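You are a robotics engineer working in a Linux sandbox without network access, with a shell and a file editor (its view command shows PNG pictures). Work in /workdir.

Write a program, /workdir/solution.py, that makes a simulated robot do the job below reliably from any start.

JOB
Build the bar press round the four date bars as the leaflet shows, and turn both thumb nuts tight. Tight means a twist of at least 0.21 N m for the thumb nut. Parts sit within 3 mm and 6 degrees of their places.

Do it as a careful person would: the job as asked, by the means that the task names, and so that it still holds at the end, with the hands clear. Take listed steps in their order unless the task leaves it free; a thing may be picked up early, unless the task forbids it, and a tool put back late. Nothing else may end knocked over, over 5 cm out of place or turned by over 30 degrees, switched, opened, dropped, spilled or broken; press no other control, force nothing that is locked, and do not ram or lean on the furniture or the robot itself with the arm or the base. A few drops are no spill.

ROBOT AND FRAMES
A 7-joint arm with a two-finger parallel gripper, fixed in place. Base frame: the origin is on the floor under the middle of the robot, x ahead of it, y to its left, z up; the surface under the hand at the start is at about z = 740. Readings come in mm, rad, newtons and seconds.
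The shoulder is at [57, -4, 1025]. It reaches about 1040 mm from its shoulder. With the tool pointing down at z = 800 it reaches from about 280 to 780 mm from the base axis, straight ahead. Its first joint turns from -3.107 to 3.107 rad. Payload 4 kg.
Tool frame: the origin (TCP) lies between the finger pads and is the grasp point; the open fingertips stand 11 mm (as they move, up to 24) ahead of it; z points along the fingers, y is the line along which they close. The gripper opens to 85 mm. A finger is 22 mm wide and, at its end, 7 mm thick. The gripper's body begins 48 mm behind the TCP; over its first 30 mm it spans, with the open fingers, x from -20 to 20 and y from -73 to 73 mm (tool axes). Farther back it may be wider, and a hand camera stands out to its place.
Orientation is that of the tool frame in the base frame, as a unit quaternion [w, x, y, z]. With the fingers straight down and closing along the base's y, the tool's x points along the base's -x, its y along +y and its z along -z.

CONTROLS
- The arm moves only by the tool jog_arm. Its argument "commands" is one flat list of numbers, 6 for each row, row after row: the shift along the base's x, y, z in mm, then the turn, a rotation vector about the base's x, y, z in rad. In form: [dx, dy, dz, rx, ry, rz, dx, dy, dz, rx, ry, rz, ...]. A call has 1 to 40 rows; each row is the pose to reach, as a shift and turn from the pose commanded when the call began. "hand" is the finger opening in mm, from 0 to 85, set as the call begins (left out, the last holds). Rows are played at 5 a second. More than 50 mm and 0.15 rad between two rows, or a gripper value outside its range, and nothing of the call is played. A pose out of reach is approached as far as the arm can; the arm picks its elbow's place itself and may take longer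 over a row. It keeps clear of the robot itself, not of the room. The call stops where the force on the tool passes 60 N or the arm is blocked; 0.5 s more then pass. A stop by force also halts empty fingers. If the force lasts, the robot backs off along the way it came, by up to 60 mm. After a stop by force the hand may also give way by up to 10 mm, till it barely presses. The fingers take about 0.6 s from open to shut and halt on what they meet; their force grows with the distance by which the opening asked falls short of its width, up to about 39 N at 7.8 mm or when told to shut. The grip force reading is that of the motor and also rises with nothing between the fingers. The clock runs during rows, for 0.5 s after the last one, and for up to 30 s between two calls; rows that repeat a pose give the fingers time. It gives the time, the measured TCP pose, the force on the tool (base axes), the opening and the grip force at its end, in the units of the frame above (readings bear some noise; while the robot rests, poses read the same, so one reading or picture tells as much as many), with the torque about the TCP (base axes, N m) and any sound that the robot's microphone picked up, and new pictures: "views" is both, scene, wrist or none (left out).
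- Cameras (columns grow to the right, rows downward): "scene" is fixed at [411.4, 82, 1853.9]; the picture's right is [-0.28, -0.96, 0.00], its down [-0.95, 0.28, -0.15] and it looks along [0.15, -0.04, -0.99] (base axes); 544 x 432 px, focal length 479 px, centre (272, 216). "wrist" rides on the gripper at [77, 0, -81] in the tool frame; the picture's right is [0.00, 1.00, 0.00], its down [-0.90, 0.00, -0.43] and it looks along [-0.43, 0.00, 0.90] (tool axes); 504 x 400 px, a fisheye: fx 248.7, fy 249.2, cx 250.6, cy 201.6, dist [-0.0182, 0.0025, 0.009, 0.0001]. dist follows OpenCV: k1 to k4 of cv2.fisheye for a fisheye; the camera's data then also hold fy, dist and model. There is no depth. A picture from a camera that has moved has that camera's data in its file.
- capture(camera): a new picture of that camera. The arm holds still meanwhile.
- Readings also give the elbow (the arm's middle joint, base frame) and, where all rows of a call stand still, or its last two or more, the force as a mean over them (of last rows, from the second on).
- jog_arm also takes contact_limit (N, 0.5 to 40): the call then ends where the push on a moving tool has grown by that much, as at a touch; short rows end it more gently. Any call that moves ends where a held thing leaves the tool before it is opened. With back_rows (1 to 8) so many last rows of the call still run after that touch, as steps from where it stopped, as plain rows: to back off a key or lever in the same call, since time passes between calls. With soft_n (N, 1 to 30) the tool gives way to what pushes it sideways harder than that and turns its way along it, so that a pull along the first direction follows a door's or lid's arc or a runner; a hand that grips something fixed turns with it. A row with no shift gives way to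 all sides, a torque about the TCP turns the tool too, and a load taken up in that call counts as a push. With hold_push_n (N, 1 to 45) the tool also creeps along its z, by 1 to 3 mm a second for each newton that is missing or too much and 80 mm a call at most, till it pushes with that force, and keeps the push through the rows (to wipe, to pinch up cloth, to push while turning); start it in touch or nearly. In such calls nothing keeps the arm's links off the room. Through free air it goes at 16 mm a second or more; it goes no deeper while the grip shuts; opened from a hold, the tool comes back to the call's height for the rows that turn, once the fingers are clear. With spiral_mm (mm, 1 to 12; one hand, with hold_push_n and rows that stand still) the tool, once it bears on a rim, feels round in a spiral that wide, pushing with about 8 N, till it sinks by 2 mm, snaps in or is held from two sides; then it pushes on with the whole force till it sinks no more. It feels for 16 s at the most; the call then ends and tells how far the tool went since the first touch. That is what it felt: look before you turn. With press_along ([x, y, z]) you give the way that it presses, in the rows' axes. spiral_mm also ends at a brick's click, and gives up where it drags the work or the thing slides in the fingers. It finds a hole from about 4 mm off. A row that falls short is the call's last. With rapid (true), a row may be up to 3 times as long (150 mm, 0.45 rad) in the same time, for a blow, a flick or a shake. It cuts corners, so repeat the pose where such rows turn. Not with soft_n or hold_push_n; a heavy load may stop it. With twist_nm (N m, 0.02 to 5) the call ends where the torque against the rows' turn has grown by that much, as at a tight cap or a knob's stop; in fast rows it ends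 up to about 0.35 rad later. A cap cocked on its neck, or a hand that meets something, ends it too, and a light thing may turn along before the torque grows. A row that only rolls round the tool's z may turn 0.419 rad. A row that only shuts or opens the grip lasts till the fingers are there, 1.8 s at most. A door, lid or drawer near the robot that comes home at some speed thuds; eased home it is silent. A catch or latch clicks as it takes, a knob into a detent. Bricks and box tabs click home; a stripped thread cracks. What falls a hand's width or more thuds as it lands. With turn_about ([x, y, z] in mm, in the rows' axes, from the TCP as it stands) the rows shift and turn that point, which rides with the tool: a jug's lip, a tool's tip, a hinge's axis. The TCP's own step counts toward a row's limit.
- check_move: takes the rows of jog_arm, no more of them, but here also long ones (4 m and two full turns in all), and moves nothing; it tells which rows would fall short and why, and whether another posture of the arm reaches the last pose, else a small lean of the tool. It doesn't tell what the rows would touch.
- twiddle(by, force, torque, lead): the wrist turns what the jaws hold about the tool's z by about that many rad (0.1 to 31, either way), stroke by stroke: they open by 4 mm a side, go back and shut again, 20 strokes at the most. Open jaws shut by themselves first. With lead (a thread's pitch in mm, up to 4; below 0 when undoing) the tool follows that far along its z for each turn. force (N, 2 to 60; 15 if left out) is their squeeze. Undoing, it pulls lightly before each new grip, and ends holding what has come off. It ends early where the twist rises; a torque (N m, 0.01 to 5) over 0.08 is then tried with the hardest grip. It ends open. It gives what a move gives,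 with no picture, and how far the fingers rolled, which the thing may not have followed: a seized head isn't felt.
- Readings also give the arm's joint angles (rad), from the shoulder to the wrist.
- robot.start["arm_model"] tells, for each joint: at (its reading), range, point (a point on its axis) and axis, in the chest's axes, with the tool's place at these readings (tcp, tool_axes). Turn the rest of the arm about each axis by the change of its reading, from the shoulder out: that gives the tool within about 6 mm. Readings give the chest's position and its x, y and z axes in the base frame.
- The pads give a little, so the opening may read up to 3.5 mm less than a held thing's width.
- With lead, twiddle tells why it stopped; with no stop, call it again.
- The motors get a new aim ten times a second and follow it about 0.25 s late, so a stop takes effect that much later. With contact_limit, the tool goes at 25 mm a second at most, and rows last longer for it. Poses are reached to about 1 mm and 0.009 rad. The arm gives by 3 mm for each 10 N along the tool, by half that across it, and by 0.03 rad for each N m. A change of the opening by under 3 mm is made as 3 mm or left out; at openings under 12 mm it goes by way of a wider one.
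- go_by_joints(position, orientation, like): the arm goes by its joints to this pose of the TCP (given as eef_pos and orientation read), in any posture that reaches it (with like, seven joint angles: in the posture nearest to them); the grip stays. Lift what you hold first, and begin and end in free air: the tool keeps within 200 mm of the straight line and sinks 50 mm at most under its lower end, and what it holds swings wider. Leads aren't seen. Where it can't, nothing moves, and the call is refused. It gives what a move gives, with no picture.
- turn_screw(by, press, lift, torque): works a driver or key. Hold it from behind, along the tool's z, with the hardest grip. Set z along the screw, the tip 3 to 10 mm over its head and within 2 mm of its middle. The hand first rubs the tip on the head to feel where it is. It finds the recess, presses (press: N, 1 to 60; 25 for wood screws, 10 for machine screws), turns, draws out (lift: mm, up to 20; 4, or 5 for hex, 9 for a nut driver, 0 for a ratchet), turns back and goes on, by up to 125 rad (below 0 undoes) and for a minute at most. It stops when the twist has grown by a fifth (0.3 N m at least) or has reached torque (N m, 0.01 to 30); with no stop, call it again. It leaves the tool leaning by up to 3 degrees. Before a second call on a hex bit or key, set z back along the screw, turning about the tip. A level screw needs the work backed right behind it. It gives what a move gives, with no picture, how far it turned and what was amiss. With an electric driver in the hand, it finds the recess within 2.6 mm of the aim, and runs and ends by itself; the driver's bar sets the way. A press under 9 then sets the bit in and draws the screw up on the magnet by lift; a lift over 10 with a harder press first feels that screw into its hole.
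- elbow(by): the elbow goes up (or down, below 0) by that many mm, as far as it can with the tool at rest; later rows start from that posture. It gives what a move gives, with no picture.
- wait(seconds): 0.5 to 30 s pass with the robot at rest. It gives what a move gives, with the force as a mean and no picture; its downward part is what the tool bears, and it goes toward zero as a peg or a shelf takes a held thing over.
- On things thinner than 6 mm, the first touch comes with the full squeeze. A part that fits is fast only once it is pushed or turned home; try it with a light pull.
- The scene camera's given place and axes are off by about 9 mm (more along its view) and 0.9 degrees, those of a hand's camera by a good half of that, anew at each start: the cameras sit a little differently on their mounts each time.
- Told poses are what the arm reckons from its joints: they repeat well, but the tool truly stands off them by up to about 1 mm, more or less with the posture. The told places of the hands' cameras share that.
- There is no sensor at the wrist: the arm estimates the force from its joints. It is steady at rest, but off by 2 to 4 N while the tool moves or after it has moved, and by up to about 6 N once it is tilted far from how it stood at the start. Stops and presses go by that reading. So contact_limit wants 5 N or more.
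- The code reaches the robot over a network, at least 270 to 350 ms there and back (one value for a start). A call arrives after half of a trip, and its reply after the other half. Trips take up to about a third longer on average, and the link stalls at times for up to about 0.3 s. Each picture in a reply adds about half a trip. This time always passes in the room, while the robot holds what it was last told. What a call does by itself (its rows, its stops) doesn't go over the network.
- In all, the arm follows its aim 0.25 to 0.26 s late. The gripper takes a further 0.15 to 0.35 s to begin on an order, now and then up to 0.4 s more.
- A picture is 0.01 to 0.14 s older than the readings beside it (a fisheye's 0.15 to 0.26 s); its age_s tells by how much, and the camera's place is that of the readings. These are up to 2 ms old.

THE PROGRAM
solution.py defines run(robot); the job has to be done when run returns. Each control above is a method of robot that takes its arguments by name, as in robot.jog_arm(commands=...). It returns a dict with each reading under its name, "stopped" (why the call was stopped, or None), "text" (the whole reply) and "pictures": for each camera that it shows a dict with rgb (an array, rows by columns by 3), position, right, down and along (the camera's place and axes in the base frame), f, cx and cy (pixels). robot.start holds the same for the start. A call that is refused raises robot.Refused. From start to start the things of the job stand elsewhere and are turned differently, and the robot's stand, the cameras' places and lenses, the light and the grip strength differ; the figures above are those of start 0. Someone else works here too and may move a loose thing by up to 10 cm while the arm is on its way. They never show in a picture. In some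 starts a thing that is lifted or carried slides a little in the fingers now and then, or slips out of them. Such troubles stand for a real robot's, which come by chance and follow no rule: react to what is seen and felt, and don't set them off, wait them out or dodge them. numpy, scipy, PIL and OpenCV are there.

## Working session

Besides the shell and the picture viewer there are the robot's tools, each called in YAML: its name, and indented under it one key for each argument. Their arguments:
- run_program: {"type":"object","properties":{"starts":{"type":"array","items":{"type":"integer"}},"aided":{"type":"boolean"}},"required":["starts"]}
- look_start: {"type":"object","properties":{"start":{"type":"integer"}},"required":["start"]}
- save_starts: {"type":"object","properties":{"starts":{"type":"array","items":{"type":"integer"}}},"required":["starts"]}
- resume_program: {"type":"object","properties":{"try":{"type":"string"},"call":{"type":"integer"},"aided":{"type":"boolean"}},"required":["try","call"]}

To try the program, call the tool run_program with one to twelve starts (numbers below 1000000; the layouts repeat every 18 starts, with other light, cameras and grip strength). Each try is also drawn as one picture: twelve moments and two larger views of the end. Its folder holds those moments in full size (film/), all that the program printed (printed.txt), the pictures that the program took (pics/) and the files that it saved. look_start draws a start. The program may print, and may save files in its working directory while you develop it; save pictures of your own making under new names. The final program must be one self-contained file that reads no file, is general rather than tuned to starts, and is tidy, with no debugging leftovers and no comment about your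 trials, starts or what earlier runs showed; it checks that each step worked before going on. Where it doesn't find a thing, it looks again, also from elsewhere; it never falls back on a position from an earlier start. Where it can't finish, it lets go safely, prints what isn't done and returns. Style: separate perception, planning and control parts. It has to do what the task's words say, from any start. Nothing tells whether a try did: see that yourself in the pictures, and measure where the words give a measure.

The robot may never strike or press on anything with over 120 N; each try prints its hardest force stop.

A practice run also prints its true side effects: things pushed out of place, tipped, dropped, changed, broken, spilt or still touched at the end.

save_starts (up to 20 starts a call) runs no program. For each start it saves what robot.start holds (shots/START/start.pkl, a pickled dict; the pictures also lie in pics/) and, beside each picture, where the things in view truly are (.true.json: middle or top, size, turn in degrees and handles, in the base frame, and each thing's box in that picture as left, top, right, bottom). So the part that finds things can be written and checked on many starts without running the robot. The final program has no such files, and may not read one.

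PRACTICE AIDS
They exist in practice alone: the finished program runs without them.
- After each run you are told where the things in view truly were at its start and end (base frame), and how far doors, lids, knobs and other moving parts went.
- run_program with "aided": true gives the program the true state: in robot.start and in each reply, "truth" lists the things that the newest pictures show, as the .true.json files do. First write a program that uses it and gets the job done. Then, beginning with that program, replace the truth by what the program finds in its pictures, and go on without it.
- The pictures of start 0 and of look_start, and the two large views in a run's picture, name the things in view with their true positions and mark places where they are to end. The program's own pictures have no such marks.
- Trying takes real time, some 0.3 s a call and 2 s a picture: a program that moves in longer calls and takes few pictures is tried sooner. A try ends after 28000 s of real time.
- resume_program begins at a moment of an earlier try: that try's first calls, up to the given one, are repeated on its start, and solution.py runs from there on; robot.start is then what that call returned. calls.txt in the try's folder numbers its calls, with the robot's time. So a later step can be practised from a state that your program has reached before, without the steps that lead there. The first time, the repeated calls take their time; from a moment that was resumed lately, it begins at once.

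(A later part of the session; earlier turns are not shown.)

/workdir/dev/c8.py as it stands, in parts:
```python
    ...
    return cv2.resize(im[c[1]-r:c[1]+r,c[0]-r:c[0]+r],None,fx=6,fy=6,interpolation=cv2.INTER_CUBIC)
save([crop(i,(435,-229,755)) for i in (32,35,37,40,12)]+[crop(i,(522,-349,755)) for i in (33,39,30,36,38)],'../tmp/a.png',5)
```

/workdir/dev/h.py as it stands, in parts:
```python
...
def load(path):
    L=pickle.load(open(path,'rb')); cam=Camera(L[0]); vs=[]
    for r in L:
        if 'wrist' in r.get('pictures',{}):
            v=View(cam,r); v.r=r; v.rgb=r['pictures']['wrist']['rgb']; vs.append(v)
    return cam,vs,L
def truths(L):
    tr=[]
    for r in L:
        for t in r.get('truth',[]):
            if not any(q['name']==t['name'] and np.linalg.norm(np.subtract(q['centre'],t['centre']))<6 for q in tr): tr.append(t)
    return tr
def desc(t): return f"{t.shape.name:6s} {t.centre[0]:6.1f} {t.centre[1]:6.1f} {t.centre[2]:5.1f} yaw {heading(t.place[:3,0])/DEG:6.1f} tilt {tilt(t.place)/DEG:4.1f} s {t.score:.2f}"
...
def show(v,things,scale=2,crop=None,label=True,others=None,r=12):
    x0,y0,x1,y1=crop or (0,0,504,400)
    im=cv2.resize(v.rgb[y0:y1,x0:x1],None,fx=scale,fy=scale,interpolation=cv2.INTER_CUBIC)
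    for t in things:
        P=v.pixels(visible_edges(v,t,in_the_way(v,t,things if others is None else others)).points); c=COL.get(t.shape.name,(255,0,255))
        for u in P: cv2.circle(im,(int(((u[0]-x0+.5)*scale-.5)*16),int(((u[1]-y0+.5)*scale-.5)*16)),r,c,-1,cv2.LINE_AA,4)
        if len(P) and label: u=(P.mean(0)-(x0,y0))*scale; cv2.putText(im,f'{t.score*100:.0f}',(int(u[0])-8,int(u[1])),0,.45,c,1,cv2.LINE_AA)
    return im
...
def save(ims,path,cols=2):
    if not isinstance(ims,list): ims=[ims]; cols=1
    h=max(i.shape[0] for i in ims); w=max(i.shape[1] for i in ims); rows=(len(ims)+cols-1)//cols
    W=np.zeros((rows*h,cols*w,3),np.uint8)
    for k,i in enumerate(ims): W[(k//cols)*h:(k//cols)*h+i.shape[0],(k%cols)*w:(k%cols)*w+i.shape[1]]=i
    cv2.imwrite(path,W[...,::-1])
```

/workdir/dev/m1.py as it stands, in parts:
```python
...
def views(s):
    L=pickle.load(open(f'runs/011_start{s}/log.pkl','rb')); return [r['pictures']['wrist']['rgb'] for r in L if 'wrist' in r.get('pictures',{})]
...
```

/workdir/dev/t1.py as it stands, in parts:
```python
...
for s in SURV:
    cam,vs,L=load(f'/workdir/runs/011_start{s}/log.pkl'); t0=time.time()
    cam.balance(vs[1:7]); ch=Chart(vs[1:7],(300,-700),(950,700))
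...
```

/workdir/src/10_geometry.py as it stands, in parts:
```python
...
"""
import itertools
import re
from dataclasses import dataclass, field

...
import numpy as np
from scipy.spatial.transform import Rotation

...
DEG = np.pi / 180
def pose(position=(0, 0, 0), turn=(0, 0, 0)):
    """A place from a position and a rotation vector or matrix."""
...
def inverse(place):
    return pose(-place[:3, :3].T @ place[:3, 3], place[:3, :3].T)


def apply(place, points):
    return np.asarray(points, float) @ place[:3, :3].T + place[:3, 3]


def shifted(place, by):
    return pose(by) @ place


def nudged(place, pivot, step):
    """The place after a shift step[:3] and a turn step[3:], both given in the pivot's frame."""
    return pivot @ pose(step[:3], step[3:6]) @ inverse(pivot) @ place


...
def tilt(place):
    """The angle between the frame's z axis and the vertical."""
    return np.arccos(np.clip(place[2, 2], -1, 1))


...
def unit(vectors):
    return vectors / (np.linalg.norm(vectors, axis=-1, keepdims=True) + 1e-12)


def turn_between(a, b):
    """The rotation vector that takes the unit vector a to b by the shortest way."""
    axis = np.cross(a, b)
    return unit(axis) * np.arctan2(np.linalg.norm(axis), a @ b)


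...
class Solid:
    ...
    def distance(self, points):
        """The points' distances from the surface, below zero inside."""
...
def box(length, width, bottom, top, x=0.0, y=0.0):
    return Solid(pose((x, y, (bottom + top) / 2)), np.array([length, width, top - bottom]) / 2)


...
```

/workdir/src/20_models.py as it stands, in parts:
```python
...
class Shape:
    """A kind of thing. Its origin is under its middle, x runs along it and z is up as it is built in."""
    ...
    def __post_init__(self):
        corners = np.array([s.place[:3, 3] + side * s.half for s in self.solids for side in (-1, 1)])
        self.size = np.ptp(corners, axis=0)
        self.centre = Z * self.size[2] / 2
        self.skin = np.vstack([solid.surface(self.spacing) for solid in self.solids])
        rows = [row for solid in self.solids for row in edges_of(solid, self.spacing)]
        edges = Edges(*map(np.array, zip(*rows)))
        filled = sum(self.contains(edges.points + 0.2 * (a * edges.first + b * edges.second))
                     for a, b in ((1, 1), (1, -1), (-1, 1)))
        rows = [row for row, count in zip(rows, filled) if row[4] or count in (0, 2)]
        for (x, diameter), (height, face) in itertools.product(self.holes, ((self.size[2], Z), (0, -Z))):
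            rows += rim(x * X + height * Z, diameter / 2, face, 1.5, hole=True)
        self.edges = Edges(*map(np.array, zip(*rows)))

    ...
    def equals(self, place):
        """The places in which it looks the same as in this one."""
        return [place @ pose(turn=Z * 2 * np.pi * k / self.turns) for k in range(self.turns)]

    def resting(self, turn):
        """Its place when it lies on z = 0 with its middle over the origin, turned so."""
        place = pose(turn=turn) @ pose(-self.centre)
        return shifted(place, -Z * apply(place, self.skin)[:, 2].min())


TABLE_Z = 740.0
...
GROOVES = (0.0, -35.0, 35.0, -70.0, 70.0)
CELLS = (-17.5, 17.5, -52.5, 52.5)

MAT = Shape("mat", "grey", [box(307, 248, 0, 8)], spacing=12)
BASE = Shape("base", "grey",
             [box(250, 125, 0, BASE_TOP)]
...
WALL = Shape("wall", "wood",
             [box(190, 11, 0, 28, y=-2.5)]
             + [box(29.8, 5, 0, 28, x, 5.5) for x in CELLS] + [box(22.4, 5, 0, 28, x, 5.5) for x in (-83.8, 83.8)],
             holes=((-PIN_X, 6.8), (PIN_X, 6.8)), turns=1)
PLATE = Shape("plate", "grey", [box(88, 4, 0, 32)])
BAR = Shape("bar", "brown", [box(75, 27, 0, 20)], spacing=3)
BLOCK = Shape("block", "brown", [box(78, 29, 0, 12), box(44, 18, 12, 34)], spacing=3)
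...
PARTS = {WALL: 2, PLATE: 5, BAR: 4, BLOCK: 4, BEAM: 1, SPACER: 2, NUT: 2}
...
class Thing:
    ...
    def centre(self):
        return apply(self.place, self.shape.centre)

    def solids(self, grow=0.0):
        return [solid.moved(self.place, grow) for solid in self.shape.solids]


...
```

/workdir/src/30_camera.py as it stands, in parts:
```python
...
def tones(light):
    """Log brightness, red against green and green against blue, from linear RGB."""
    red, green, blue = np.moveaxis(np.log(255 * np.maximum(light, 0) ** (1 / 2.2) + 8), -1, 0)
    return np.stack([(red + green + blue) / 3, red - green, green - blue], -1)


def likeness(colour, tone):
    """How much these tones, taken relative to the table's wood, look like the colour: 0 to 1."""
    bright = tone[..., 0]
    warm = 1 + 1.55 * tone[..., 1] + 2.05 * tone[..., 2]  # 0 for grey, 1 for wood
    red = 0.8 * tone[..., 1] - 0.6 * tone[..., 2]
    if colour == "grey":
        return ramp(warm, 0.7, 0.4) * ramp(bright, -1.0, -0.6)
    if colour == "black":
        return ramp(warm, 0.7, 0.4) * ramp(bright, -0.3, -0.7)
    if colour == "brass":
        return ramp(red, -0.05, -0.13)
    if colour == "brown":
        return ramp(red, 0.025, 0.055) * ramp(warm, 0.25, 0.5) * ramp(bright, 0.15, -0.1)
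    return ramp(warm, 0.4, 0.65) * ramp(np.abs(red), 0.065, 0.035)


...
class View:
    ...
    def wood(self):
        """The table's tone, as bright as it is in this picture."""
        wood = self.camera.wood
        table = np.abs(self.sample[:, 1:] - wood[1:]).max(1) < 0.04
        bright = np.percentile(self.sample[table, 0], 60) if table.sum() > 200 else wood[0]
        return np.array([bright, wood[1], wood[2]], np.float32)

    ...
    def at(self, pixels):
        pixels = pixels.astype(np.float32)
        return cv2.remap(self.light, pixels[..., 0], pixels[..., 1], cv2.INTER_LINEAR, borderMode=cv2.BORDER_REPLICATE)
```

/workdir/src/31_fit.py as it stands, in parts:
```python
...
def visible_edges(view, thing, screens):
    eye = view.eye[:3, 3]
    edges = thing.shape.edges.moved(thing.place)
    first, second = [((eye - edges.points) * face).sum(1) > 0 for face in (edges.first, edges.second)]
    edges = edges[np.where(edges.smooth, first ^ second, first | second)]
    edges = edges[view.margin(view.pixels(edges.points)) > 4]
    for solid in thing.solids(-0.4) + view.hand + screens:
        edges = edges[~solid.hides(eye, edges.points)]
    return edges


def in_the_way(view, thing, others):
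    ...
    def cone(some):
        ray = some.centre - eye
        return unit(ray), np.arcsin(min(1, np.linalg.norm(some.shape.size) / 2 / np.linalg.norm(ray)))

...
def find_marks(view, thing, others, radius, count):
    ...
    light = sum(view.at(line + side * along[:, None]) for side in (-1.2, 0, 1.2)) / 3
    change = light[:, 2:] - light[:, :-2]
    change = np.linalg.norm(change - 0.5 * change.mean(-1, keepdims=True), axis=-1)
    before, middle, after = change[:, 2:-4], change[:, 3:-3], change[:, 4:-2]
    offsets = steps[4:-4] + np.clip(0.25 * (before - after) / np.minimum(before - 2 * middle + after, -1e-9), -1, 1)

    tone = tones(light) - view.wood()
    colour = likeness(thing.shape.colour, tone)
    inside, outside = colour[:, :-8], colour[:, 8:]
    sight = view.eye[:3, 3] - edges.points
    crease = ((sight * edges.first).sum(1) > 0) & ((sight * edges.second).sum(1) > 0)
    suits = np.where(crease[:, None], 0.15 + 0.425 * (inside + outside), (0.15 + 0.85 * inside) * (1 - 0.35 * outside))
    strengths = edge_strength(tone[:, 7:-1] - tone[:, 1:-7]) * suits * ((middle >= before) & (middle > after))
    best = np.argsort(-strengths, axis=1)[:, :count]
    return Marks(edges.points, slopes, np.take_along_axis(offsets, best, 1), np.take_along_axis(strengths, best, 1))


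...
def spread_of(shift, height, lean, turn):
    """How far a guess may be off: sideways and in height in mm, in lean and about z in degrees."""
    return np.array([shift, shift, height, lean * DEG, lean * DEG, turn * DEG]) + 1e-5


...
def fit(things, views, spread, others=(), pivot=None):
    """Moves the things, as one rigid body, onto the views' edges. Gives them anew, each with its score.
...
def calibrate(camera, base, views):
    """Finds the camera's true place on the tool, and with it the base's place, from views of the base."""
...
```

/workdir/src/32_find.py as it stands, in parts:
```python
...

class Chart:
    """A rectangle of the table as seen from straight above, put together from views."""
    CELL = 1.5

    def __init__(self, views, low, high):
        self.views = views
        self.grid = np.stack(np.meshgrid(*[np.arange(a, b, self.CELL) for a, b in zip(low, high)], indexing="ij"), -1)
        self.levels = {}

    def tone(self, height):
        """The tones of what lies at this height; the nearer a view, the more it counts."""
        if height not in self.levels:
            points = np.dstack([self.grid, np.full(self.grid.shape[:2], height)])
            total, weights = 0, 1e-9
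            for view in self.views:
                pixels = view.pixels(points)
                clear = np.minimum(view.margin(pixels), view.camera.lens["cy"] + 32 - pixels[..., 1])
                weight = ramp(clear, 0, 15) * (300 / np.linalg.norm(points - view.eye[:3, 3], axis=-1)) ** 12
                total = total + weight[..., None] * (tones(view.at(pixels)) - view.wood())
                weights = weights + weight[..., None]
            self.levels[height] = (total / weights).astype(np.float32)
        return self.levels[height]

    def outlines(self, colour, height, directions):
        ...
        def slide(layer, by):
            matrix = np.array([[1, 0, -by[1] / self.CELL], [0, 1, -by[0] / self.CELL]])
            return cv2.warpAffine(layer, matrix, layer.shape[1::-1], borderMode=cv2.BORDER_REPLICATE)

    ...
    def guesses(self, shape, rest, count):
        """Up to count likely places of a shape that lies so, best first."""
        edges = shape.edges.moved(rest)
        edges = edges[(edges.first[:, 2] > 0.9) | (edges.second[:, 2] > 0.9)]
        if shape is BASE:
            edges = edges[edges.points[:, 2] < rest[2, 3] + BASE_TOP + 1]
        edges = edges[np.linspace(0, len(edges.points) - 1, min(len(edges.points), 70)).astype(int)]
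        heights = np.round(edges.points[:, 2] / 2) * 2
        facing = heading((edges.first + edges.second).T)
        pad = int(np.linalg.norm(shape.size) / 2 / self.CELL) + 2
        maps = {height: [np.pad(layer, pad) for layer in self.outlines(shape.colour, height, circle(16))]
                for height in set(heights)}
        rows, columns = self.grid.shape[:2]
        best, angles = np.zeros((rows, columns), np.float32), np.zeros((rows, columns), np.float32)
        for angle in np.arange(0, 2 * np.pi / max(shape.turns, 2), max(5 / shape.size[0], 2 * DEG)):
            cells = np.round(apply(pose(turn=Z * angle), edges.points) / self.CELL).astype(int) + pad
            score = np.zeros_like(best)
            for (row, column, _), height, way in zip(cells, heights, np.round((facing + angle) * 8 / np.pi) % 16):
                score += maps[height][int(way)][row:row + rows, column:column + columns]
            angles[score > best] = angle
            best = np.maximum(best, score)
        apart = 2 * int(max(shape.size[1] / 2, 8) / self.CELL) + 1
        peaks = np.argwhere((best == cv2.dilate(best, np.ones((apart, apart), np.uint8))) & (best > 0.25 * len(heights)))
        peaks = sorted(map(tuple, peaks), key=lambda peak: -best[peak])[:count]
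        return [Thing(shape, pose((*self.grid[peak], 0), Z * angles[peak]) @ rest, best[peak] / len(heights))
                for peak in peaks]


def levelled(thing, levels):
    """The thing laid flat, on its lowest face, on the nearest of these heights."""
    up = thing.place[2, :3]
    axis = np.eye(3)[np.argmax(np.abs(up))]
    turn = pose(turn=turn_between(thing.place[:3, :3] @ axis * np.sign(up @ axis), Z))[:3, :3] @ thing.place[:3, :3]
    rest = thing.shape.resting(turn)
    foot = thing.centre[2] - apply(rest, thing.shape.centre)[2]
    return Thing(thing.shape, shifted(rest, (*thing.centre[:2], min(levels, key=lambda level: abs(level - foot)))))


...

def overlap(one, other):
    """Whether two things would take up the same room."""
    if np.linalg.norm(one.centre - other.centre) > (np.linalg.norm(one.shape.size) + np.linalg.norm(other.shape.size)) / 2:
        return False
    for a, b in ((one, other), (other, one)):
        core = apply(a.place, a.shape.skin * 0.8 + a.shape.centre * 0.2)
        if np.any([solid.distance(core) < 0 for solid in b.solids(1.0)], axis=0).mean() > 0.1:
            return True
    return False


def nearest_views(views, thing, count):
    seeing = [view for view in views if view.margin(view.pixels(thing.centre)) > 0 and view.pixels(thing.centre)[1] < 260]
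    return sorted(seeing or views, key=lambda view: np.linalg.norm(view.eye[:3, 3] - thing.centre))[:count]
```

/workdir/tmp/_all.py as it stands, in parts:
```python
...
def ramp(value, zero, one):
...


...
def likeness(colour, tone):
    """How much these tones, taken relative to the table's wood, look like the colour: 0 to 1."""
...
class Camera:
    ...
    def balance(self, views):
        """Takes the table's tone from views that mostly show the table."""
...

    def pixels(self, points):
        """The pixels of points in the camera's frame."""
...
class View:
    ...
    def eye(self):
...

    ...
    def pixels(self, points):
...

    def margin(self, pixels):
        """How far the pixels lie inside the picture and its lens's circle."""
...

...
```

```bash
cd /workdir; python3 - <<'E'
import re
p='src/20_models.py'; s=open(p).read()
s=s.replace('''BASE = Shape(''','''RACK = Shape("rack", "wood", [box(219, 108, 0, 10)], spacing=8)
BASE = Shape(''')
open(p,'w').write(s)
p='src/32_find.py'; s=open(p).read()
s=s[:s.index('def levelled')]
s+='''def overlap(one, other):
    """Whether two things would take up the same room."""
    if np.linalg.norm(one.centre - other.centre) > (one.shape.span + other.shape.span) / 2:
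        return False
    for a, b in ((one, other), (other, one)):
        core = apply(a.place, a.shape.skin * 0.8 + a.shape.centre * 0.2)
        if np.any([solid.distance(core) < 0 for solid in b.solids(1.0)], axis=0).mean() > 0.1:
            return True
    return False


def nearest_views(views, thing, count):
    def cost(view):
        pixel = view.pixels(thing.centre)
        hidden = view.margin(pixel) < 10 or pixel[1] > view.camera.lens["cy"] + 40
        return np.linalg.norm(view.eye[:3, 3] - thing.centre) + 1000 * hidden

    return sorted(views, key=cost)[:count]


def longest_run(flags):
    """The first and last index of the longest run of true flags."""
    labels, _ = ndimage.label(flags)
    run = np.flatnonzero(labels == np.argmax(np.bincount(labels[labels > 0], minlength=2)))
    return run[[0, -1]]


def free_table(chart, covers):
    """The corners of the table's rectangle in front of the leaflet; the covers are things that lie on it."""
    table = likeness("wood", chart.tone(TABLE_Z)) > 0.5
    points = np.dstack([chart.grid, np.full(table.shape, TABLE_Z + 4)]).reshape(-1, 3)
    covered = np.any([thing.solids(12)[0].distance(points) < 0 for thing in covers], axis=0).reshape(table.shape)
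    table = ndimage.maximum_filter((table & chart.seen) | covered, 5)
    right, left = longest_run(table[covered.any(1)].mean(0) > 0.5)
    near, far = longest_run(table[:, right:left].mean(1) > 0.8)
    return chart.grid[near, right] + 3, chart.grid[far, left] - 3


@dataclass
class Scene:
    """What is known of the table."""
    low: np.ndarray  # corners of the free table top
    high: np.ndarray
    mats: list
    base: Thing
    racks: list = field(default_factory=list)
    built: list = field(default_factory=list)
    loose: list = field(default_factory=list)

    @property
    def press(self):
        return [self.base] + self.built

    @property
    def things(self):
        return self.mats + self.racks + self.press + self.loose

    def ground(self, points, supports):
        """The height of the table or of the supports under the points."""
        heights = np.full(len(points), TABLE_Z)
        for solid in [thing.solids()[0] for thing in supports]:
            over = solid.distance(points * (1, 1, 0) + Z * solid.place[2, 3]) < 0
            heights[over] = np.maximum(heights[over], solid.place[2, 3] + solid.half[2])
        return heights

    def rested(self, thing):
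        """The thing let down onto its lowest face, till its middle can sink no more."""
        up = thing.place[2, :3]
        axis = np.eye(3)[np.argmax(np.abs(up))]
        upright = pose(turn=turn_between(thing.place[:3, :3] @ axis * np.sign(up @ axis), Z)) @ thing.place
        place = shifted(thing.shape.resting(upright[:3, :3]), thing.centre * (1, 1, 0))
        points = apply(place, thing.shape.skin)
        points = points[points[:, 2] < 6]
        in_rack = thing.shape is PLATE and abs(place[2, 2]) > 0.9
        heights = self.ground(points, self.mats + [self.base] + ([] if in_rack else self.racks))
        rows = np.column_stack([np.ones(len(points)), points[:, :2] - thing.centre[:2]])
        height, along_x, along_y = linprog([1, 0, 0], -rows, points[:, 2] - heights,
                                           bounds=[(None, None), (-0.5, 0.5), (-0.5, 0.5)]).x
        lean = turn_between(Z, unit(np.array([-along_x, -along_y, 1])))
        return Thing(thing.shape, nudged(place, pose(thing.centre * (1, 1, 0)), np.array([0, 0, height, *lean])))

    def settle(self, guess, views, shift, others, toppled=False):
        """Fits a loose part. It is taken to rest on what is under it unless the pictures speak against that."""
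        starts = [guess.place]
        if guess.shape is WALL:
            starts.append(guess.place @ pose(turn=Z * np.pi))
        if toppled:
            middle = guess.place @ pose(guess.shape.centre)
            starts += [nudged(start, middle, np.array([0, 0, 0, side * np.pi / 2, 0, 0]))
                       for start in starts for side in (-1, 1, 2)]
        starts = [Thing(guess.shape, start) for start in starts]
        frees = [fit([start], views, spread_of(shift, 4, 7, 5), others)[0]
                 for start in starts[:1] + [self.rested(start) for start in starts]]
        free = max(frees, key=lambda thing: thing.score)
        rests = [fit([self.rested(start)], views, spread_of(shift, 0.3, 0.1, 4), others)[0] for start in starts + [free]]
        rest = max(rests, key=lambda thing: thing.score)
        return rest if rest.score > free.score - 0.04 else free

    def find_loose(self, views):
        """Finds the rack and all parts that are not built in yet."""
        chart = Chart(views, self.low - 30, self.high + 30)
        rest = pose(Z * (TABLE_Z + MAT.size[2]))
        self.racks = [fit([rack], nearest_views(views, rack, 3), spread_of(4, 0.3, 0, 3))[0]
                      for rack in chart.guesses(RACK, rest, 1)]
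        wanted = {shape: count - sum(thing.shape is shape for thing in self.built) for shape, count in PARTS.items()}
        found = []
        for shape, count in wanted.items():
            for guess in chart.guesses(shape, rest, count + 4) if count else []:
                if np.all((guess.centre[:2] > self.low - 10) & (guess.centre[:2] < self.high)):
                    near = nearest_views(views, guess, 3)
                    found.append(self.settle(guess, near, 4, self.racks + self.press, shape in (BAR, BLOCK)))
        self.loose = []
        for thing in sorted(found, key=lambda thing: -thing.score):
            if (wanted[thing.shape] and thing.score > FOUND
                    and not any(overlap(thing, other) for other in self.built + self.loose)):
                self.loose.append(thing)
                wanted[thing.shape] -= 1

    def follow_press(self, views, spread, others=()):
        """Fits the press, as far as it is built, to the views. Tells whether it is there."""
        fitted = fit(self.press, views, spread, self.loose + list(others))
        if fitted[0].score < FOUND:
            return False
        self.move_press(fitted[0].place)
        return True

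    def move_press(self, place):
        change = place @ inverse(self.base.place)
        for thing in self.press:
            thing.place = change @ thing.place

    def find_press(self, views):
        """Finds the press again, wherever it stands. Tells whether it did."""
        chart = Chart(views, self.low, self.high)
        fits = []
        for guess in chart.guesses(BASE, pose(Z * TABLE_Z), 5):
            place = max(BASE.equals(guess.place), key=lambda place: place[:3, 0] @ self.base.place[:3, 0])
            press = [Thing(thing.shape, place @ inverse(self.base.place) @ thing.place) for thing in self.press]
            fits.append(fit(press, nearest_views(views, guess, 4), spread_of(5, 0.3, 0, 3)))
        fits.append(fit(self.press, nearest_views(views, self.base, 4), spread_of(5, 0.3, 0, 3)))
        base = max(fits, key=lambda press: press[0].score + np.mean([thing.score for thing in press]))[0]
        if base.score > FOUND:
            self.move_press(base.place)
        return base.score > FOUND


def find_scene(views):
    """The table with its mats and the base, or None."""
    chart = Chart(views, (250, -800), (950, 800))
    mats = chart.guesses(MAT, pose(Z * TABLE_Z), 2)
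    bases = chart.guesses(BASE, pose(Z * TABLE_Z), 1)
    if len(mats) < 2 or not bases or bases[0].score < 0.6:
        return None
    return Scene(*free_table(chart, mats + bases), mats, bases[0])


def fit_held(shape, grip, view, others, slide):
    """Fits a held part; grip is its place in the tool's frame. The pads leave it three ways to slide."""
    spread = np.array([slide, 0.3, slide, 0.5 * DEG, (1.5 + slide) * DEG, 0.4 * DEG])
    pads = view.tool @ pose(Z * 16)
    return fit([Thing(shape, view.tool @ grip)], [view], spread, others, pads)[0]


'''
s=s.replace('''class Chart:''','''FOUND = 0.4  # the least score of a thing that is really there


class Chart:''').replace('''        self.levels = {}
''','''        self.levels = {}
        self.seen = None
''').replace('''            self.levels[height] = (total / weights).astype(np.float32)
''','''            self.levels[height] = (total / weights).astype(np.float32)
            self.seen = weights[..., 0] > 1e-6
''').replace("int(np.linalg.norm(shape.size) / 2 / self.CELL)","int(shape.span / 2 / self.CELL)")
open(p,'w').write(s)
p='src/20_models.py'; s=open(p).read()
s=s.replace('''        self.centre = Z''','''        self.span = np.linalg.norm(self.size)
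        self.centre = Z''')
open(p,'w').write(s)
p='src/31_fit.py'; s=open(p).read()
s=s.replace("np.linalg.norm(some.shape.size) / 2","some.shape.span / 2")
open(p,'w').write(s)
p='src/10_geometry.py'; s=open(p).read()
s=s.replace("from scipy.spatial","from scipy import ndimage\nfrom scipy.optimize import linprog\nfrom scipy.spatial").replace("import itertools\nimport re\n","import functools\nimport itertools\n")
open(p,'w').write(s)
E
cat > dev/t2.py <<'E'
from h import *
ims=[]
for s in map(int,sys.argv[1:]):
    cam,vs,L=load(f'/workdir/runs/011_start{s}/log.pkl'); t0=time.time(); S=vs[1:7]
    cam.balance(S); sc=find_scene(S)
    sc.base=calibrate(cam,sc.base,vs[7:10] if s in (26,30,35) else vs[7:])
    sc.mats=[fit([m],S,spread_of(4,.1,0,2))[0] for m in sc.mats]
    sc.find_loose(S); keep=sc.things[2:]
    print(s,sc.low,sc.high,len(sc.loose),round(time.time()-t0),' '.join(f'{t.shape.name[:3]}{t.score*100:.0f}'+(f't{tilt(t.place)/DEG:.0f}' if tilt(t.place)>.02 else '') for t in sorted(keep,key=lambda t:t.shape.name)))
    for t in truths(L):
        k=min(keep,key=lambda k:np.linalg.norm(k.centre-t['centre'])); e=k.centre-t['centre']; ti=tilt(k.place)/DEG
        if k.shape is BAR: ti=min(ti,180-ti)
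        if np.abs(e).max()>2.5 or k.shape.name not in t['name'].replace('bridge','beam') or abs(ti-t['tilt'])>4: print('   off',t['name'],t['centre'],t['yaw'],t['tilt'],desc(k))
    ims+=[show(vs[i],sc.things,2,(60,0,444,290)) for i in (5,3)]
save(ims[:6],'../tmp/a.png',2)
E
cd dev; python3 t2.py 18 19 20 22 25 26 > ../tmp/o1 2>&1 & cd /workdir/dev; sleep 1; python3 t2.py 27 28 30 31 33 35; wait; cat ../tmp/o1
```

```text
27 [ 412. -542.] [821.5 499. ] 20 18 bar72 bar71 bar70 bar67 bas80 bea69 blo74 blo72 blo69 blo61t1 nut77 nut55t10 pla74 pla73 pla72 pla72 pla70 rac77 spa71 spa62t25 wal74 wal64
28 [ 454. -500.] [854.5 553. ] 20 18 bar74t90 bar72t75 bar70t180 bar69 bas85 bea68 blo72 blo68 blo67 blo64 nut77t4 nut74 pla74 pla69 pla69 pla66 pla65 rac72 spa67 spa62 wal68 wal66
   off date bar [545.0, 286.0, 758.0] -90.0 0 bar     544.4  287.1 758.9 yaw   -0.3 tilt 75.3 s 0.72
30 [ 350.5 -444.5] [754.  596.5] 18 17 bar70t6 bar70t17 bar68t3 bar64t2 bas86 bea57 blo71 blo62 blo62 blo60 nut78 nut59t8 pla73t5 pla68 pla67t3 rac70 spa75t3 spa69 wal70 wal63
   off grooved wall [688.0, 420.0, 762.0] 90.0 0 wall    691.0  421.0 763.3 yaw   89.9 tilt  0.1 s 0.63
   off parting plate [558.0, 508.0, 764.0] -90.0 0 rack    560.2  424.1 753.4 yaw   89.7 tilt  0.0 s 0.70
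   off parting plate [558.0, 464.0, 764.0] -90.0 0 rack    560.2  424.1 753.4 yaw   89.7 tilt  0.0 s 0.70
   off parting plate [558.0, 376.0, 764.0] -90.0 0 plate   561.8  378.1 769.2 yaw   -0.7 tilt  5.3 s 0.73
   off parting plate [558.0, 332.0, 764.0] -90.0 0 plate   561.9  333.7 768.4 yaw   -0.5 tilt  2.6 s 0.67
   off date bar [445.0, 504.0, 758.0] -90.0 0 bar     448.3  505.4 763.2 yaw   -2.4 tilt  3.2 s 0.68
   off pressing block [433.0, -100.0, 765.0] -78.0 0 block   435.3  -97.0 765.9 yaw   12.6 tilt  0.0 s 0.60
   off date bar [445.0, 448.0, 758.0] -90.0 0 bar     449.0  450.1 761.4 yaw  177.7 tilt  6.0 s 0.70
   off date bar [631.0, 564.0, 754.0] 97.0 18 bar     634.2  567.8 753.7 yaw    8.0 tilt 16.7 s 0.70
   off date bar [440.0, 391.0, 758.0] -109.0 0 bar     442.8  393.4 761.0 yaw  161.2 tilt  1.5 s 0.64
31 [ 403. -548.] [821.5 496. ] 20 16 bar75 bar68 bar67t11 bar66 bas86 bea66 blo68 blo67 blo65 blo61t11 nut84 nut76 pla82 pla75 pla73t8 pla73 pla69 rac79 spa75 spa73 wal67 wal53t2
   off grooved wall [738.0, 320.0, 762.0] 90.0 0 wall    739.2  288.6 757.4 yaw   90.0 tilt  2.1 s 0.53
   off parting plate [608.0, 232.0, 764.0] -90.0 0 plate   608.7  274.6 763.6 yaw  179.9 tilt  0.0 s 0.82
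33 [ 355.  -648.5] [770.5 406. ] 20 17 bar72t10 bar70t180 bar68 bar68 bas89 bea62 blo70 blo68 blo67 blo56t15 nut79 nut78 pla79 pla72 pla72 pla68t5 pla47 rac75 spa79 spa77t33 wal73 wal65
   off parting plate [558.0, 220.0, 764.0] -90.0 0 rack    558.9  220.5 753.0 yaw   89.9 tilt  0.0 s 0.75
   off parting plate [558.0, 132.0, 764.0] -90.0 0 plate   559.0  176.7 763.8 yaw   -0.2 tilt  0.0 s 0.79
   off pressing block [418.0, -530.0, 761.0] 62.0 22 block   418.6 -530.4 760.4 yaw  152.4 tilt 15.2 s 0.56
35 [ 413.5 -489.5] [814. 550.] 20 18 bar67t5 bar61t2 bar61 bar55t25 bas88 bea55 blo63 blo62 blo61 blo57 nut66 nut63 pla73t6 pla72 pla70 pla61t6 pla58t9 rac71 spa61 spa55 wal55 wal43t10
   off grooved wall [738.0, 370.0, 762.0] 90.0 0 wall    691.5  371.3 761.8 yaw  -90.5 tilt  0.1 s 0.55
   off parting plate [608.0, 458.0, 764.0] -90.0 0 plate   609.3  415.5 769.1 yaw  180.0 tilt  5.5 s 0.61
   off parting plate [608.0, 414.0, 764.0] -90.0 0 plate   609.3  415.5 769.1 yaw  180.0 tilt  5.5 s 0.61
   off parting plate [608.0, 370.0, 764.0] -90.0 0 plate   608.8  372.8 765.6 yaw   -0.3 tilt  6.3 s 0.73
   off date bar [495.0, 454.0, 758.0] -90.0 0 bar     498.2  455.0 762.7 yaw  178.9 tilt  1.8 s 0.61
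   off pressing block [498.0, -133.0, 765.0] -90.0 0 block   497.2 -130.4 765.1 yaw  179.8 tilt  0.1 s 0.61
   off date bar [546.0, 509.0, 755.0] 75.0 13 bar     547.1  511.9 752.6 yaw  162.9 tilt 25.2 s 0.55
   off pressing block [498.0, -191.0, 765.0] -90.0 0 block   497.5 -188.3 764.6 yaw   -0.3 tilt  0.1 s 0.62
   off date bar [489.0, 371.0, 758.0] -24.0 0 bar     490.2  374.1 759.5 yaw   67.1 tilt  5.2 s 0.67
   off pressing block [498.0, -249.0, 765.0] -90.0 0 block   497.5 -246.3 764.4 yaw   -0.3 tilt  0.0 s 0.63
   off date bar [495.0, 286.0, 758.0] -90.0 0 bar     495.5  289.3 758.6 yaw -179.7 tilt  0.1 s 0.61
   off pressing block [497.0, -342.0, 765.0] 159.0 0 block   495.7 -339.0 764.0 yaw   69.0 tilt  0.1 s 0.57
18 [ 442. -542.] [850.  500.5] 20 18 bar71 bar70 bar68 bar67 bas89 bea70 blo68 blo65 blo64t13 blo57t3 nut75 nut75 pla78 pla76 pla70 pla68 pla66 rac75 spa75 spa67 wal72 wal61
19 [ 445.  -495.5] [862.  551.5] 20 18 bar70 bar67t180 bar66t88 bar58t169 bas91 bea67 blo72 blo72 blo69 blo62 nut73 nut71 pla76 pla72t1 pla72t3 pla70 pla66 rac74 spa74 spa71 wal73t2 wal61
   off parting plate [658.0, 414.0, 764.0] -90.0 0 plate   657.9  414.4 767.1 yaw -179.9 tilt  3.3 s 0.72
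   off parting plate [658.0, 370.0, 764.0] -90.0 0 plate   657.9  370.4 766.5 yaw   -0.0 tilt  1.4 s 0.72
   off date bar [706.0, 505.0, 755.0] -81.0 17 bar     706.4  504.9 757.2 yaw    8.3 tilt 87.7 s 0.66
20 [ 337.  -492.5] [688.  557.5] 19 16 bar68 bar61 bar44t180 bar44t180 bas81 bea60 blo67 blo66 blo61 blo60 nut76 nut75 pla62t8 pla62 pla61t12 pla61 pla56 rac61 spa49t23 wal64 wal60
   off parting plate [508.0, 458.0, 764.0] -90.0 0 plate   510.6  458.0 763.9 yaw -179.6 tilt  0.0 s 0.56
   off parting plate [508.0, 414.0, 764.0] -90.0 0 plate   509.6  417.2 763.9 yaw  178.8 tilt 11.9 s 0.61
   off parting plate [508.0, 370.0, 764.0] -90.0 0 plate   509.6  372.2 763.8 yaw  179.4 tilt  7.9 s 0.62
   off date bar [410.0, 422.0, 758.0] -89.0 0 bar     414.7  423.4 757.6 yaw   -0.1 tilt  0.0 s 0.68
   off date bar [471.0, 520.0, 750.0] 103.0 0 bar     473.8  520.1 750.0 yaw   14.7 tilt  0.0 s 0.61
   off date bar [395.0, 342.0, 758.0] -90.0 0 bar     413.2  343.1 757.8 yaw    0.8 tilt 180.0 s 0.44
   off date bar [395.0, 286.0, 758.0] -90.0 0 bar     413.1  288.0 757.6 yaw   -0.2 tilt 180.0 s 0.44
22 [ 355. -539.] [778.  506.5] 20 16 bar68 bar66 bar66 bar64 bas82 bea58 blo64 blo64 blo63 blo63 nut73t9 nut70 pla71 pla68 pla66 pla64 pla61t6 rac71 spa70 spa60t21 wal69 wal60
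   off parting plate [558.0, 232.0, 764.0] -90.0 0 plate   559.0  276.6 764.3 yaw  179.8 tilt  0.0 s 0.71
25 [ 353.5 -503. ] [781. 508.] 20 17 bar74 bar73t96 bar67t180 bar65t156 bas91 bea64 blo73 blo66t10 blo66 blo64t11 nut81 nut79 pla78 pla74 pla73 pla71 pla59 rac77 spa80 spa80 wal61 wal61
   off parting plate [555.0, 456.0, 764.0] -91.0 0 plate   556.5  412.2 763.9 yaw  179.0 tilt  0.0 s 0.74
   off date bar [502.0, 508.0, 754.0] 89.0 19 bar     502.2  509.6 749.1 yaw   -3.7 tilt 156.1 s 0.65
   off date bar [627.0, 501.0, 756.0] 76.0 17 bar     628.7  500.7 753.0 yaw  166.7 tilt 95.7 s 0.73
26 [ 448.  -594.5] [862.  452.5] 19 17 bar72t98 bar70t5 bar69t101 bar58t9 bas93 bea65 blo70 blo67 blo66 blo63 nut74 nut70 pla70 pla65 pla64t9 pla63 rac62 spa73 spa69t33 wal63t2 wal61
   off parting plate [658.0, 226.0, 764.0] -90.0 0 plate   659.0  269.3 763.7 yaw  179.9 tilt  0.0 s 0.70
   off parting plate [658.0, 182.0, 764.0] -90.0 0 plate   659.0  269.3 763.7 yaw  179.9 tilt  0.0 s 0.70
   off date bar [545.0, 298.0, 758.0] -90.0 0 bar     544.8  297.4 758.1 yaw   -0.8 tilt  5.2 s 0.70
   off date bar [545.0, 242.0, 758.0] -90.0 0 bar     544.5  241.2 758.4 yaw -179.6 tilt 101.1 s 0.69
   off date bar [545.0, 186.0, 758.0] -90.0 0 bar     544.7  185.0 757.7 yaw    0.2 tilt 97.7 s 0.72
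```

```bash
cd /workdir; python3 - <<'E'
p='src/20_models.py'; s=open(p).read()
s=s.replace('PLATE = Shape("plate", "grey"','PLATE = Shape("plate", "white"')
s=s.replace('CELLS = (-17.5, 17.5, -52.5, 52.5)\n','CELLS = (-17.5, 17.5, -52.5, 52.5)\nRACK_SLOTS = (-88.0, -44.0, 0.0, 44.0, 88.0)\n')
open(p,'w').write(s)
p='src/30_camera.py'; s=open(p).read()
s=s.replace('''    if colour == "black":''','''    if colour == "white":
        return ramp(warm, 0.75, 0.45) * ramp(bright, -0.8, 0.25)
    if colour == "black":''')
open(p,'w').write(s)
p='src/31_fit.py'; s=open(p).read()
s=s.replace('''    edges = edges[np.where(edges.smooth, first ^ second, first | second)]
''','''    edges = edges[np.where(edges.smooth | (thing.shape is BAR), first ^ second, first | second)]
''')
s=s.replace('''    inside, outside = colour[:, :-8], colour[:, 8:]
    sight = view.eye[:3, 3] - edges.points
    crease = ((sight * edges.first).sum(1) > 0) & ((sight * edges.second).sum(1) > 0)
    suits = np.where(crease[:, None], 0.15 + 0.425 * (inside + outside), (0.15 + 0.85 * inside) * (1 - 0.35 * outside))
''','''    inside, outside = colour[:, :-8], colour[:, 8:]
    sight = view.eye[:3, 3] - edges.points
    crease = ((sight * edges.first).sum(1) > 0) & ((sight * edges.second).sum(1) > 0)
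    suits = np.where(crease[:, None], 0.15 + 0.425 * (inside + outside), (0.15 + 0.85 * inside) * (1 - 0.35 * outside))
    if thing.shape is BAR:  # a speckle has brown beyond it, the bar's outline has not
        beyond = [likeness("brown", tones(view.at(line + far * across[:, None])) - view.wood()) for far in (4, 6, 8)]
        suits = suits * (1 - 0.7 * np.mean(beyond, axis=0)[:, 4:-4])
''')
open(p,'w').write(s)
p='src/32_find.py'; s=open(p).read()
s=s.replace('''            for guess in chart.guesses(shape, rest, count + 4) if count else []:
''','''            guesses = chart.guesses(shape, rest, count + 4) if count else []
            if shape is PLATE:
                guesses += [Thing(PLATE, slot) for slot in self.rack_slots()]
            for guess in guesses:
''')
s=s.replace('''    def ground(self''','''    def rack_slots(self):
        return [rack.place @ pose(X * x, Z * np.pi / 2) for rack in self.racks for x in RACK_SLOTS]

    def ground(self''')
open(p,'w').write(s)
E
cd dev; python3 t2.py 18 19 20 22 25  > ../tmp/o1 2>&1 & cd /workdir/dev; sleep 1; python3 t2.py 26 31 33 27 28; wait; cat ../tmp/o1
```

```text
26 [ 448.  -594.5] [862.  452.5] 20 19 bar76t95 bar70t101 bar68t180 bar67t180 bas93 bea65 blo70 blo66 blo56t172 blo46t114 nut74 nut70 pla74 pla72 pla69 pla64 pla63 rac62 spa73 spa69t33 wal63t2 wal61
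   off date bar [547.0, 410.0, 756.0] 127.0 10 block   542.9  416.4 752.4 yaw   39.4 tilt 113.7 s 0.46
   off pressing block [556.0, -244.0, 765.0] -93.0 0 bar     556.5 -244.8 757.5 yaw  177.8 tilt 180.0 s 0.68
   off date bar [545.0, 298.0, 758.0] -90.0 0 block   546.5  295.2 751.5 yaw  179.8 tilt 171.6 s 0.56
   off date bar [545.0, 242.0, 758.0] -90.0 0 bar     544.5  241.2 758.4 yaw -179.4 tilt 100.7 s 0.70
   off date bar [545.0, 186.0, 758.0] -90.0 0 bar     544.7  185.3 758.2 yaw    0.4 tilt 95.3 s 0.76
   off pressing block [505.0, -437.0, 765.0] -24.0 0 bar     508.5 -436.0 757.9 yaw   67.8 tilt 180.0 s 0.67
31 [ 403. -548.] [821.5 496. ] 20 20 bar77t6 bar74t170 bar72 bar71 bas86 bea66 blo68 blo67 blo65 blo61t11 nut84 nut76 pla79 pla79 pla72 pla72 pla67 rac79 spa75 spa73 wal73t2 wal67
   off date bar [495.0, 236.0, 758.0] -90.0 0 bar     495.3  234.5 758.2 yaw    1.2 tilt  6.4 s 0.77
33 [ 355.  -648.5] [770.5 406. ] 20 20 bar76t7 bar76t8 bar74t170 bar67 bas89 bea62 blo70 blo68 blo56t15 blo51t13 nut79 nut78 pla72 pla71 pla70 pla69 pla68t5 rac75 spa79 spa77t33 wal73 wal65
   off parting plate [558.0, 264.0, 764.0] -90.0 0 plate   559.0  220.7 763.9 yaw  179.9 tilt  0.0 s 0.70
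   off pressing block [418.0, -530.0, 761.0] 62.0 22 block   418.6 -530.4 760.4 yaw  152.4 tilt 15.2 s 0.56
   off date bar [427.0, 276.0, 758.0] 169.0 0 bar     427.8  277.9 756.6 yaw   79.7 tilt  7.9 s 0.76
   off date bar [445.0, 192.0, 758.0] -90.0 0 bar     445.9  193.1 757.4 yaw    0.8 tilt  7.4 s 0.76
   off pressing block [417.0, -407.0, 765.0] -90.0 0 bar     419.8 -405.6 757.7 yaw    0.0 tilt  0.0 s 0.67
   off date bar [445.0, 136.0, 758.0] -90.0 0 block   444.1  134.6 768.2 yaw  179.2 tilt 12.8 s 0.51
27 [ 412. -542.] [821.5 499. ] 20 19 bar75 bar74t180 bar73 bar73t180 bas80 bea69 blo74 blo72 blo61t1 blo50 nut77 nut55t10 pla71t6 pla70 pla70 pla68 pla65 rac77 spa71 spa62t25 wal74 wal64
   off parting plate [608.0, 364.0, 764.0] -90.0 0 plate   609.2  365.4 764.0 yaw   -0.1 tilt  6.4 s 0.71
   off date bar [495.0, 348.0, 758.0] -90.0 0 block   494.5  348.3 765.7 yaw   -0.2 tilt  0.0 s 0.50
   off pressing block [498.0, -241.0, 765.0] -90.0 0 bar     499.5 -242.2 757.5 yaw   -0.2 tilt 180.0 s 0.74
28 [ 454. -500.] [854.5 553. ] 20 18 bar77t6 bar75t82 bar75 bar70t171 bas85 bea68 blo72 blo67 blo64 blo54t14 nut77t4 nut74 pla72 pla67 pla66 pla65 pla64t7 rac72 spa67 spa62 wal68 wal66
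   off parting plate [658.0, 458.0, 764.0] -90.0 0 plate   657.6  415.4 764.4 yaw  179.9 tilt  0.0 s 0.66
   off date bar [545.0, 454.0, 758.0] -90.0 0 bar     544.1  454.9 758.8 yaw   -1.9 tilt 170.8 s 0.70
   off date bar [545.0, 398.0, 758.0] -90.0 0 block   545.7  396.3 770.2 yaw    0.3 tilt 14.4 s 0.54
   off pressing block [531.0, -225.0, 765.0] -2.0 0 bar     532.4 -224.7 755.7 yaw   87.2 tilt  5.8 s 0.77
   off date bar [529.0, 522.0, 753.0] -87.0 90 bar     528.1  524.3 752.4 yaw    2.7 tilt 82.0 s 0.75
18 [ 442. -542.] [850.  500.5] 20 19 bar74 bar73 bar70 bar69t14 bas89 bea70 blo65 blo64t13 blo57t3 blo54t3 nut75 nut75 pla75 pla73 pla69 pla66 pla64 rac75 spa75 spa67 wal72 wal61
   off pressing block [537.0, -181.0, 765.0] -86.0 0 bar     539.0 -180.4 755.3 yaw    3.9 tilt 13.9 s 0.69
   off date bar [545.0, 292.0, 758.0] -90.0 0 block   545.9  291.6 769.7 yaw -179.4 tilt  2.7 s 0.54
19 [ 445.  -495.5] [862.  551.5] 20 19 bar76t173 bar73t180 bar67t13 bar61t11 bas91 bea67 blo72 blo72 blo69 blo62 nut73 nut71 pla73 pla71t4 pla67t3 pla67 pla62 rac74 spa74 spa71 wal73t2 wal61
   off parting plate [658.0, 414.0, 764.0] -90.0 0 plate   658.0  414.2 767.1 yaw  180.0 tilt  2.6 s 0.67
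   off parting plate [658.0, 370.0, 764.0] -90.0 0 plate   658.8  371.0 766.6 yaw  179.8 tilt  3.6 s 0.71
   off date bar [562.0, 308.0, 758.0] 156.0 0 bar     561.5  308.6 758.8 yaw   66.4 tilt 173.0 s 0.76
20 [ 337.  -492.5] [688.  557.5] 19 19 bar74 bar68t16 bar62 bar45 bas81 bea60 blo67 blo66 blo61 blo60 nut76 nut75 pla59 pla57 pla56t12 pla51 pla50 rac61 spa49t23 wal64 wal60
   off parting plate [508.0, 414.0, 764.0] -90.0 0 plate   509.7  417.1 764.0 yaw   -1.1 tilt 11.7 s 0.56
   off date bar [410.0, 422.0, 758.0] -89.0 0 bar     414.8  423.2 757.7 yaw   -0.4 tilt  0.0 s 0.74
   off date bar [471.0, 520.0, 750.0] 103.0 0 bar     475.1  518.0 753.5 yaw   15.2 tilt 16.4 s 0.68
   off date bar [395.0, 286.0, 758.0] -90.0 0 bar     413.0  287.9 757.9 yaw   -0.5 tilt  0.0 s 0.45
22 [ 355. -539.] [778.  506.5] 20 20 bar72t180 bar70t7 bar69 bar67 bas82 bea58 blo64 blo63 blo63 blo58t176 nut73t9 nut70 pla74 pla68 pla67 pla64 pla62 rac71 spa70 spa60t21 wal69 wal60
   off date bar [445.0, 348.0, 758.0] -90.0 0 block   446.0  349.8 749.4 yaw  179.4 tilt 176.2 s 0.58
   off pressing block [448.0, -241.0, 765.0] -90.0 0 bar     450.3 -240.0 757.9 yaw    0.3 tilt  0.0 s 0.67
   off date bar [445.0, 292.0, 758.0] -90.0 0 bar     446.3  293.5 759.0 yaw    0.2 tilt  6.9 s 0.70
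25 [ 353.5 -503. ] [781. 508.] 20 19 bar80t32 bar72 bar70t180 bar70t17 bas91 bea64 blo73 blo66t10 blo66 blo64t11 nut81 nut79 pla77 pla77t7 pla72 pla70 pla67 rac77 spa80 spa80 wal61 wal61
   off parting plate [554.0, 368.0, 764.0] -91.0 0 plate   554.4  370.5 762.6 yaw  179.1 tilt  7.0 s 0.77
   off date bar [502.0, 508.0, 754.0] 89.0 19 bar     505.5  504.2 758.2 yaw   -0.5 tilt 16.9 s 0.70
   off date bar [627.0, 501.0, 756.0] 76.0 17 bar     628.3  500.2 755.5 yaw  168.2 tilt 31.6 s 0.80
```

```bash
cd /workdir/dev; cat > t4.py <<'E'
from h import *
R={'bar':[],'block':[]}
for s in [18,19,20,22,25,26,27,28,31,33]:
    cam,vs,L=load(f'/workdir/runs/011_start{s}/log.pkl'); S=vs[1:7]
    cam.balance(S); sc=find_scene(S); calibrate(cam,sc.base,vs[7:10] if s in (26,30,35) else vs[7:])
    for t in truths(L):
        for n in R:
            if n in t['name']:
                th=Thing(BAR,pose(t['centre'],Z*np.radians(t['yaw']+90))@pose(-BAR.centre))
                v=nearest_views(S,th,1)[0]
                g=np.stack(np.meshgrid(np.linspace(-28,28,29),np.linspace(-7,7,8),[10]),-1)[:,:,0]
                px=v.pixels(apply(th.place,g))
                if px[...,1].max()>250: continue
                tone=tones(v.at(px))-v.wood(); red=0.8*tone[...,1]-0.6*tone[...,2]
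                R[n].append((np.median(red),np.subtract(*np.percentile(red,[85,15])),np.median(np.abs(tone[:,2:,0]-tone[:,:-2,0])),np.median(np.abs(red[:,2:]-red[:,:-2]))))
for n in R: print(n,len(R[n])); print((np.percentile(R[n],[0,10,50,90,100],axis=0)*100).T)
E
python3 t4.py
```

```text
bar 40
[[12.32 12.85 13.42 14.09 14.5 ]
 [ 6.25  7.15  8.96  9.59 10.13]
 [ 6.23  7.87 11.03 13.14 14.77]
 [ 1.8   2.15  3.    3.56  3.8 ]]
block 40
[[6.61 6.93 7.69 8.88 9.7 ]
 [1.43 1.53 1.8  2.91 5.46]
 [1.   1.29 1.55 2.47 3.3 ]
 [0.44 0.52 0.64 0.88 1.88]]
```

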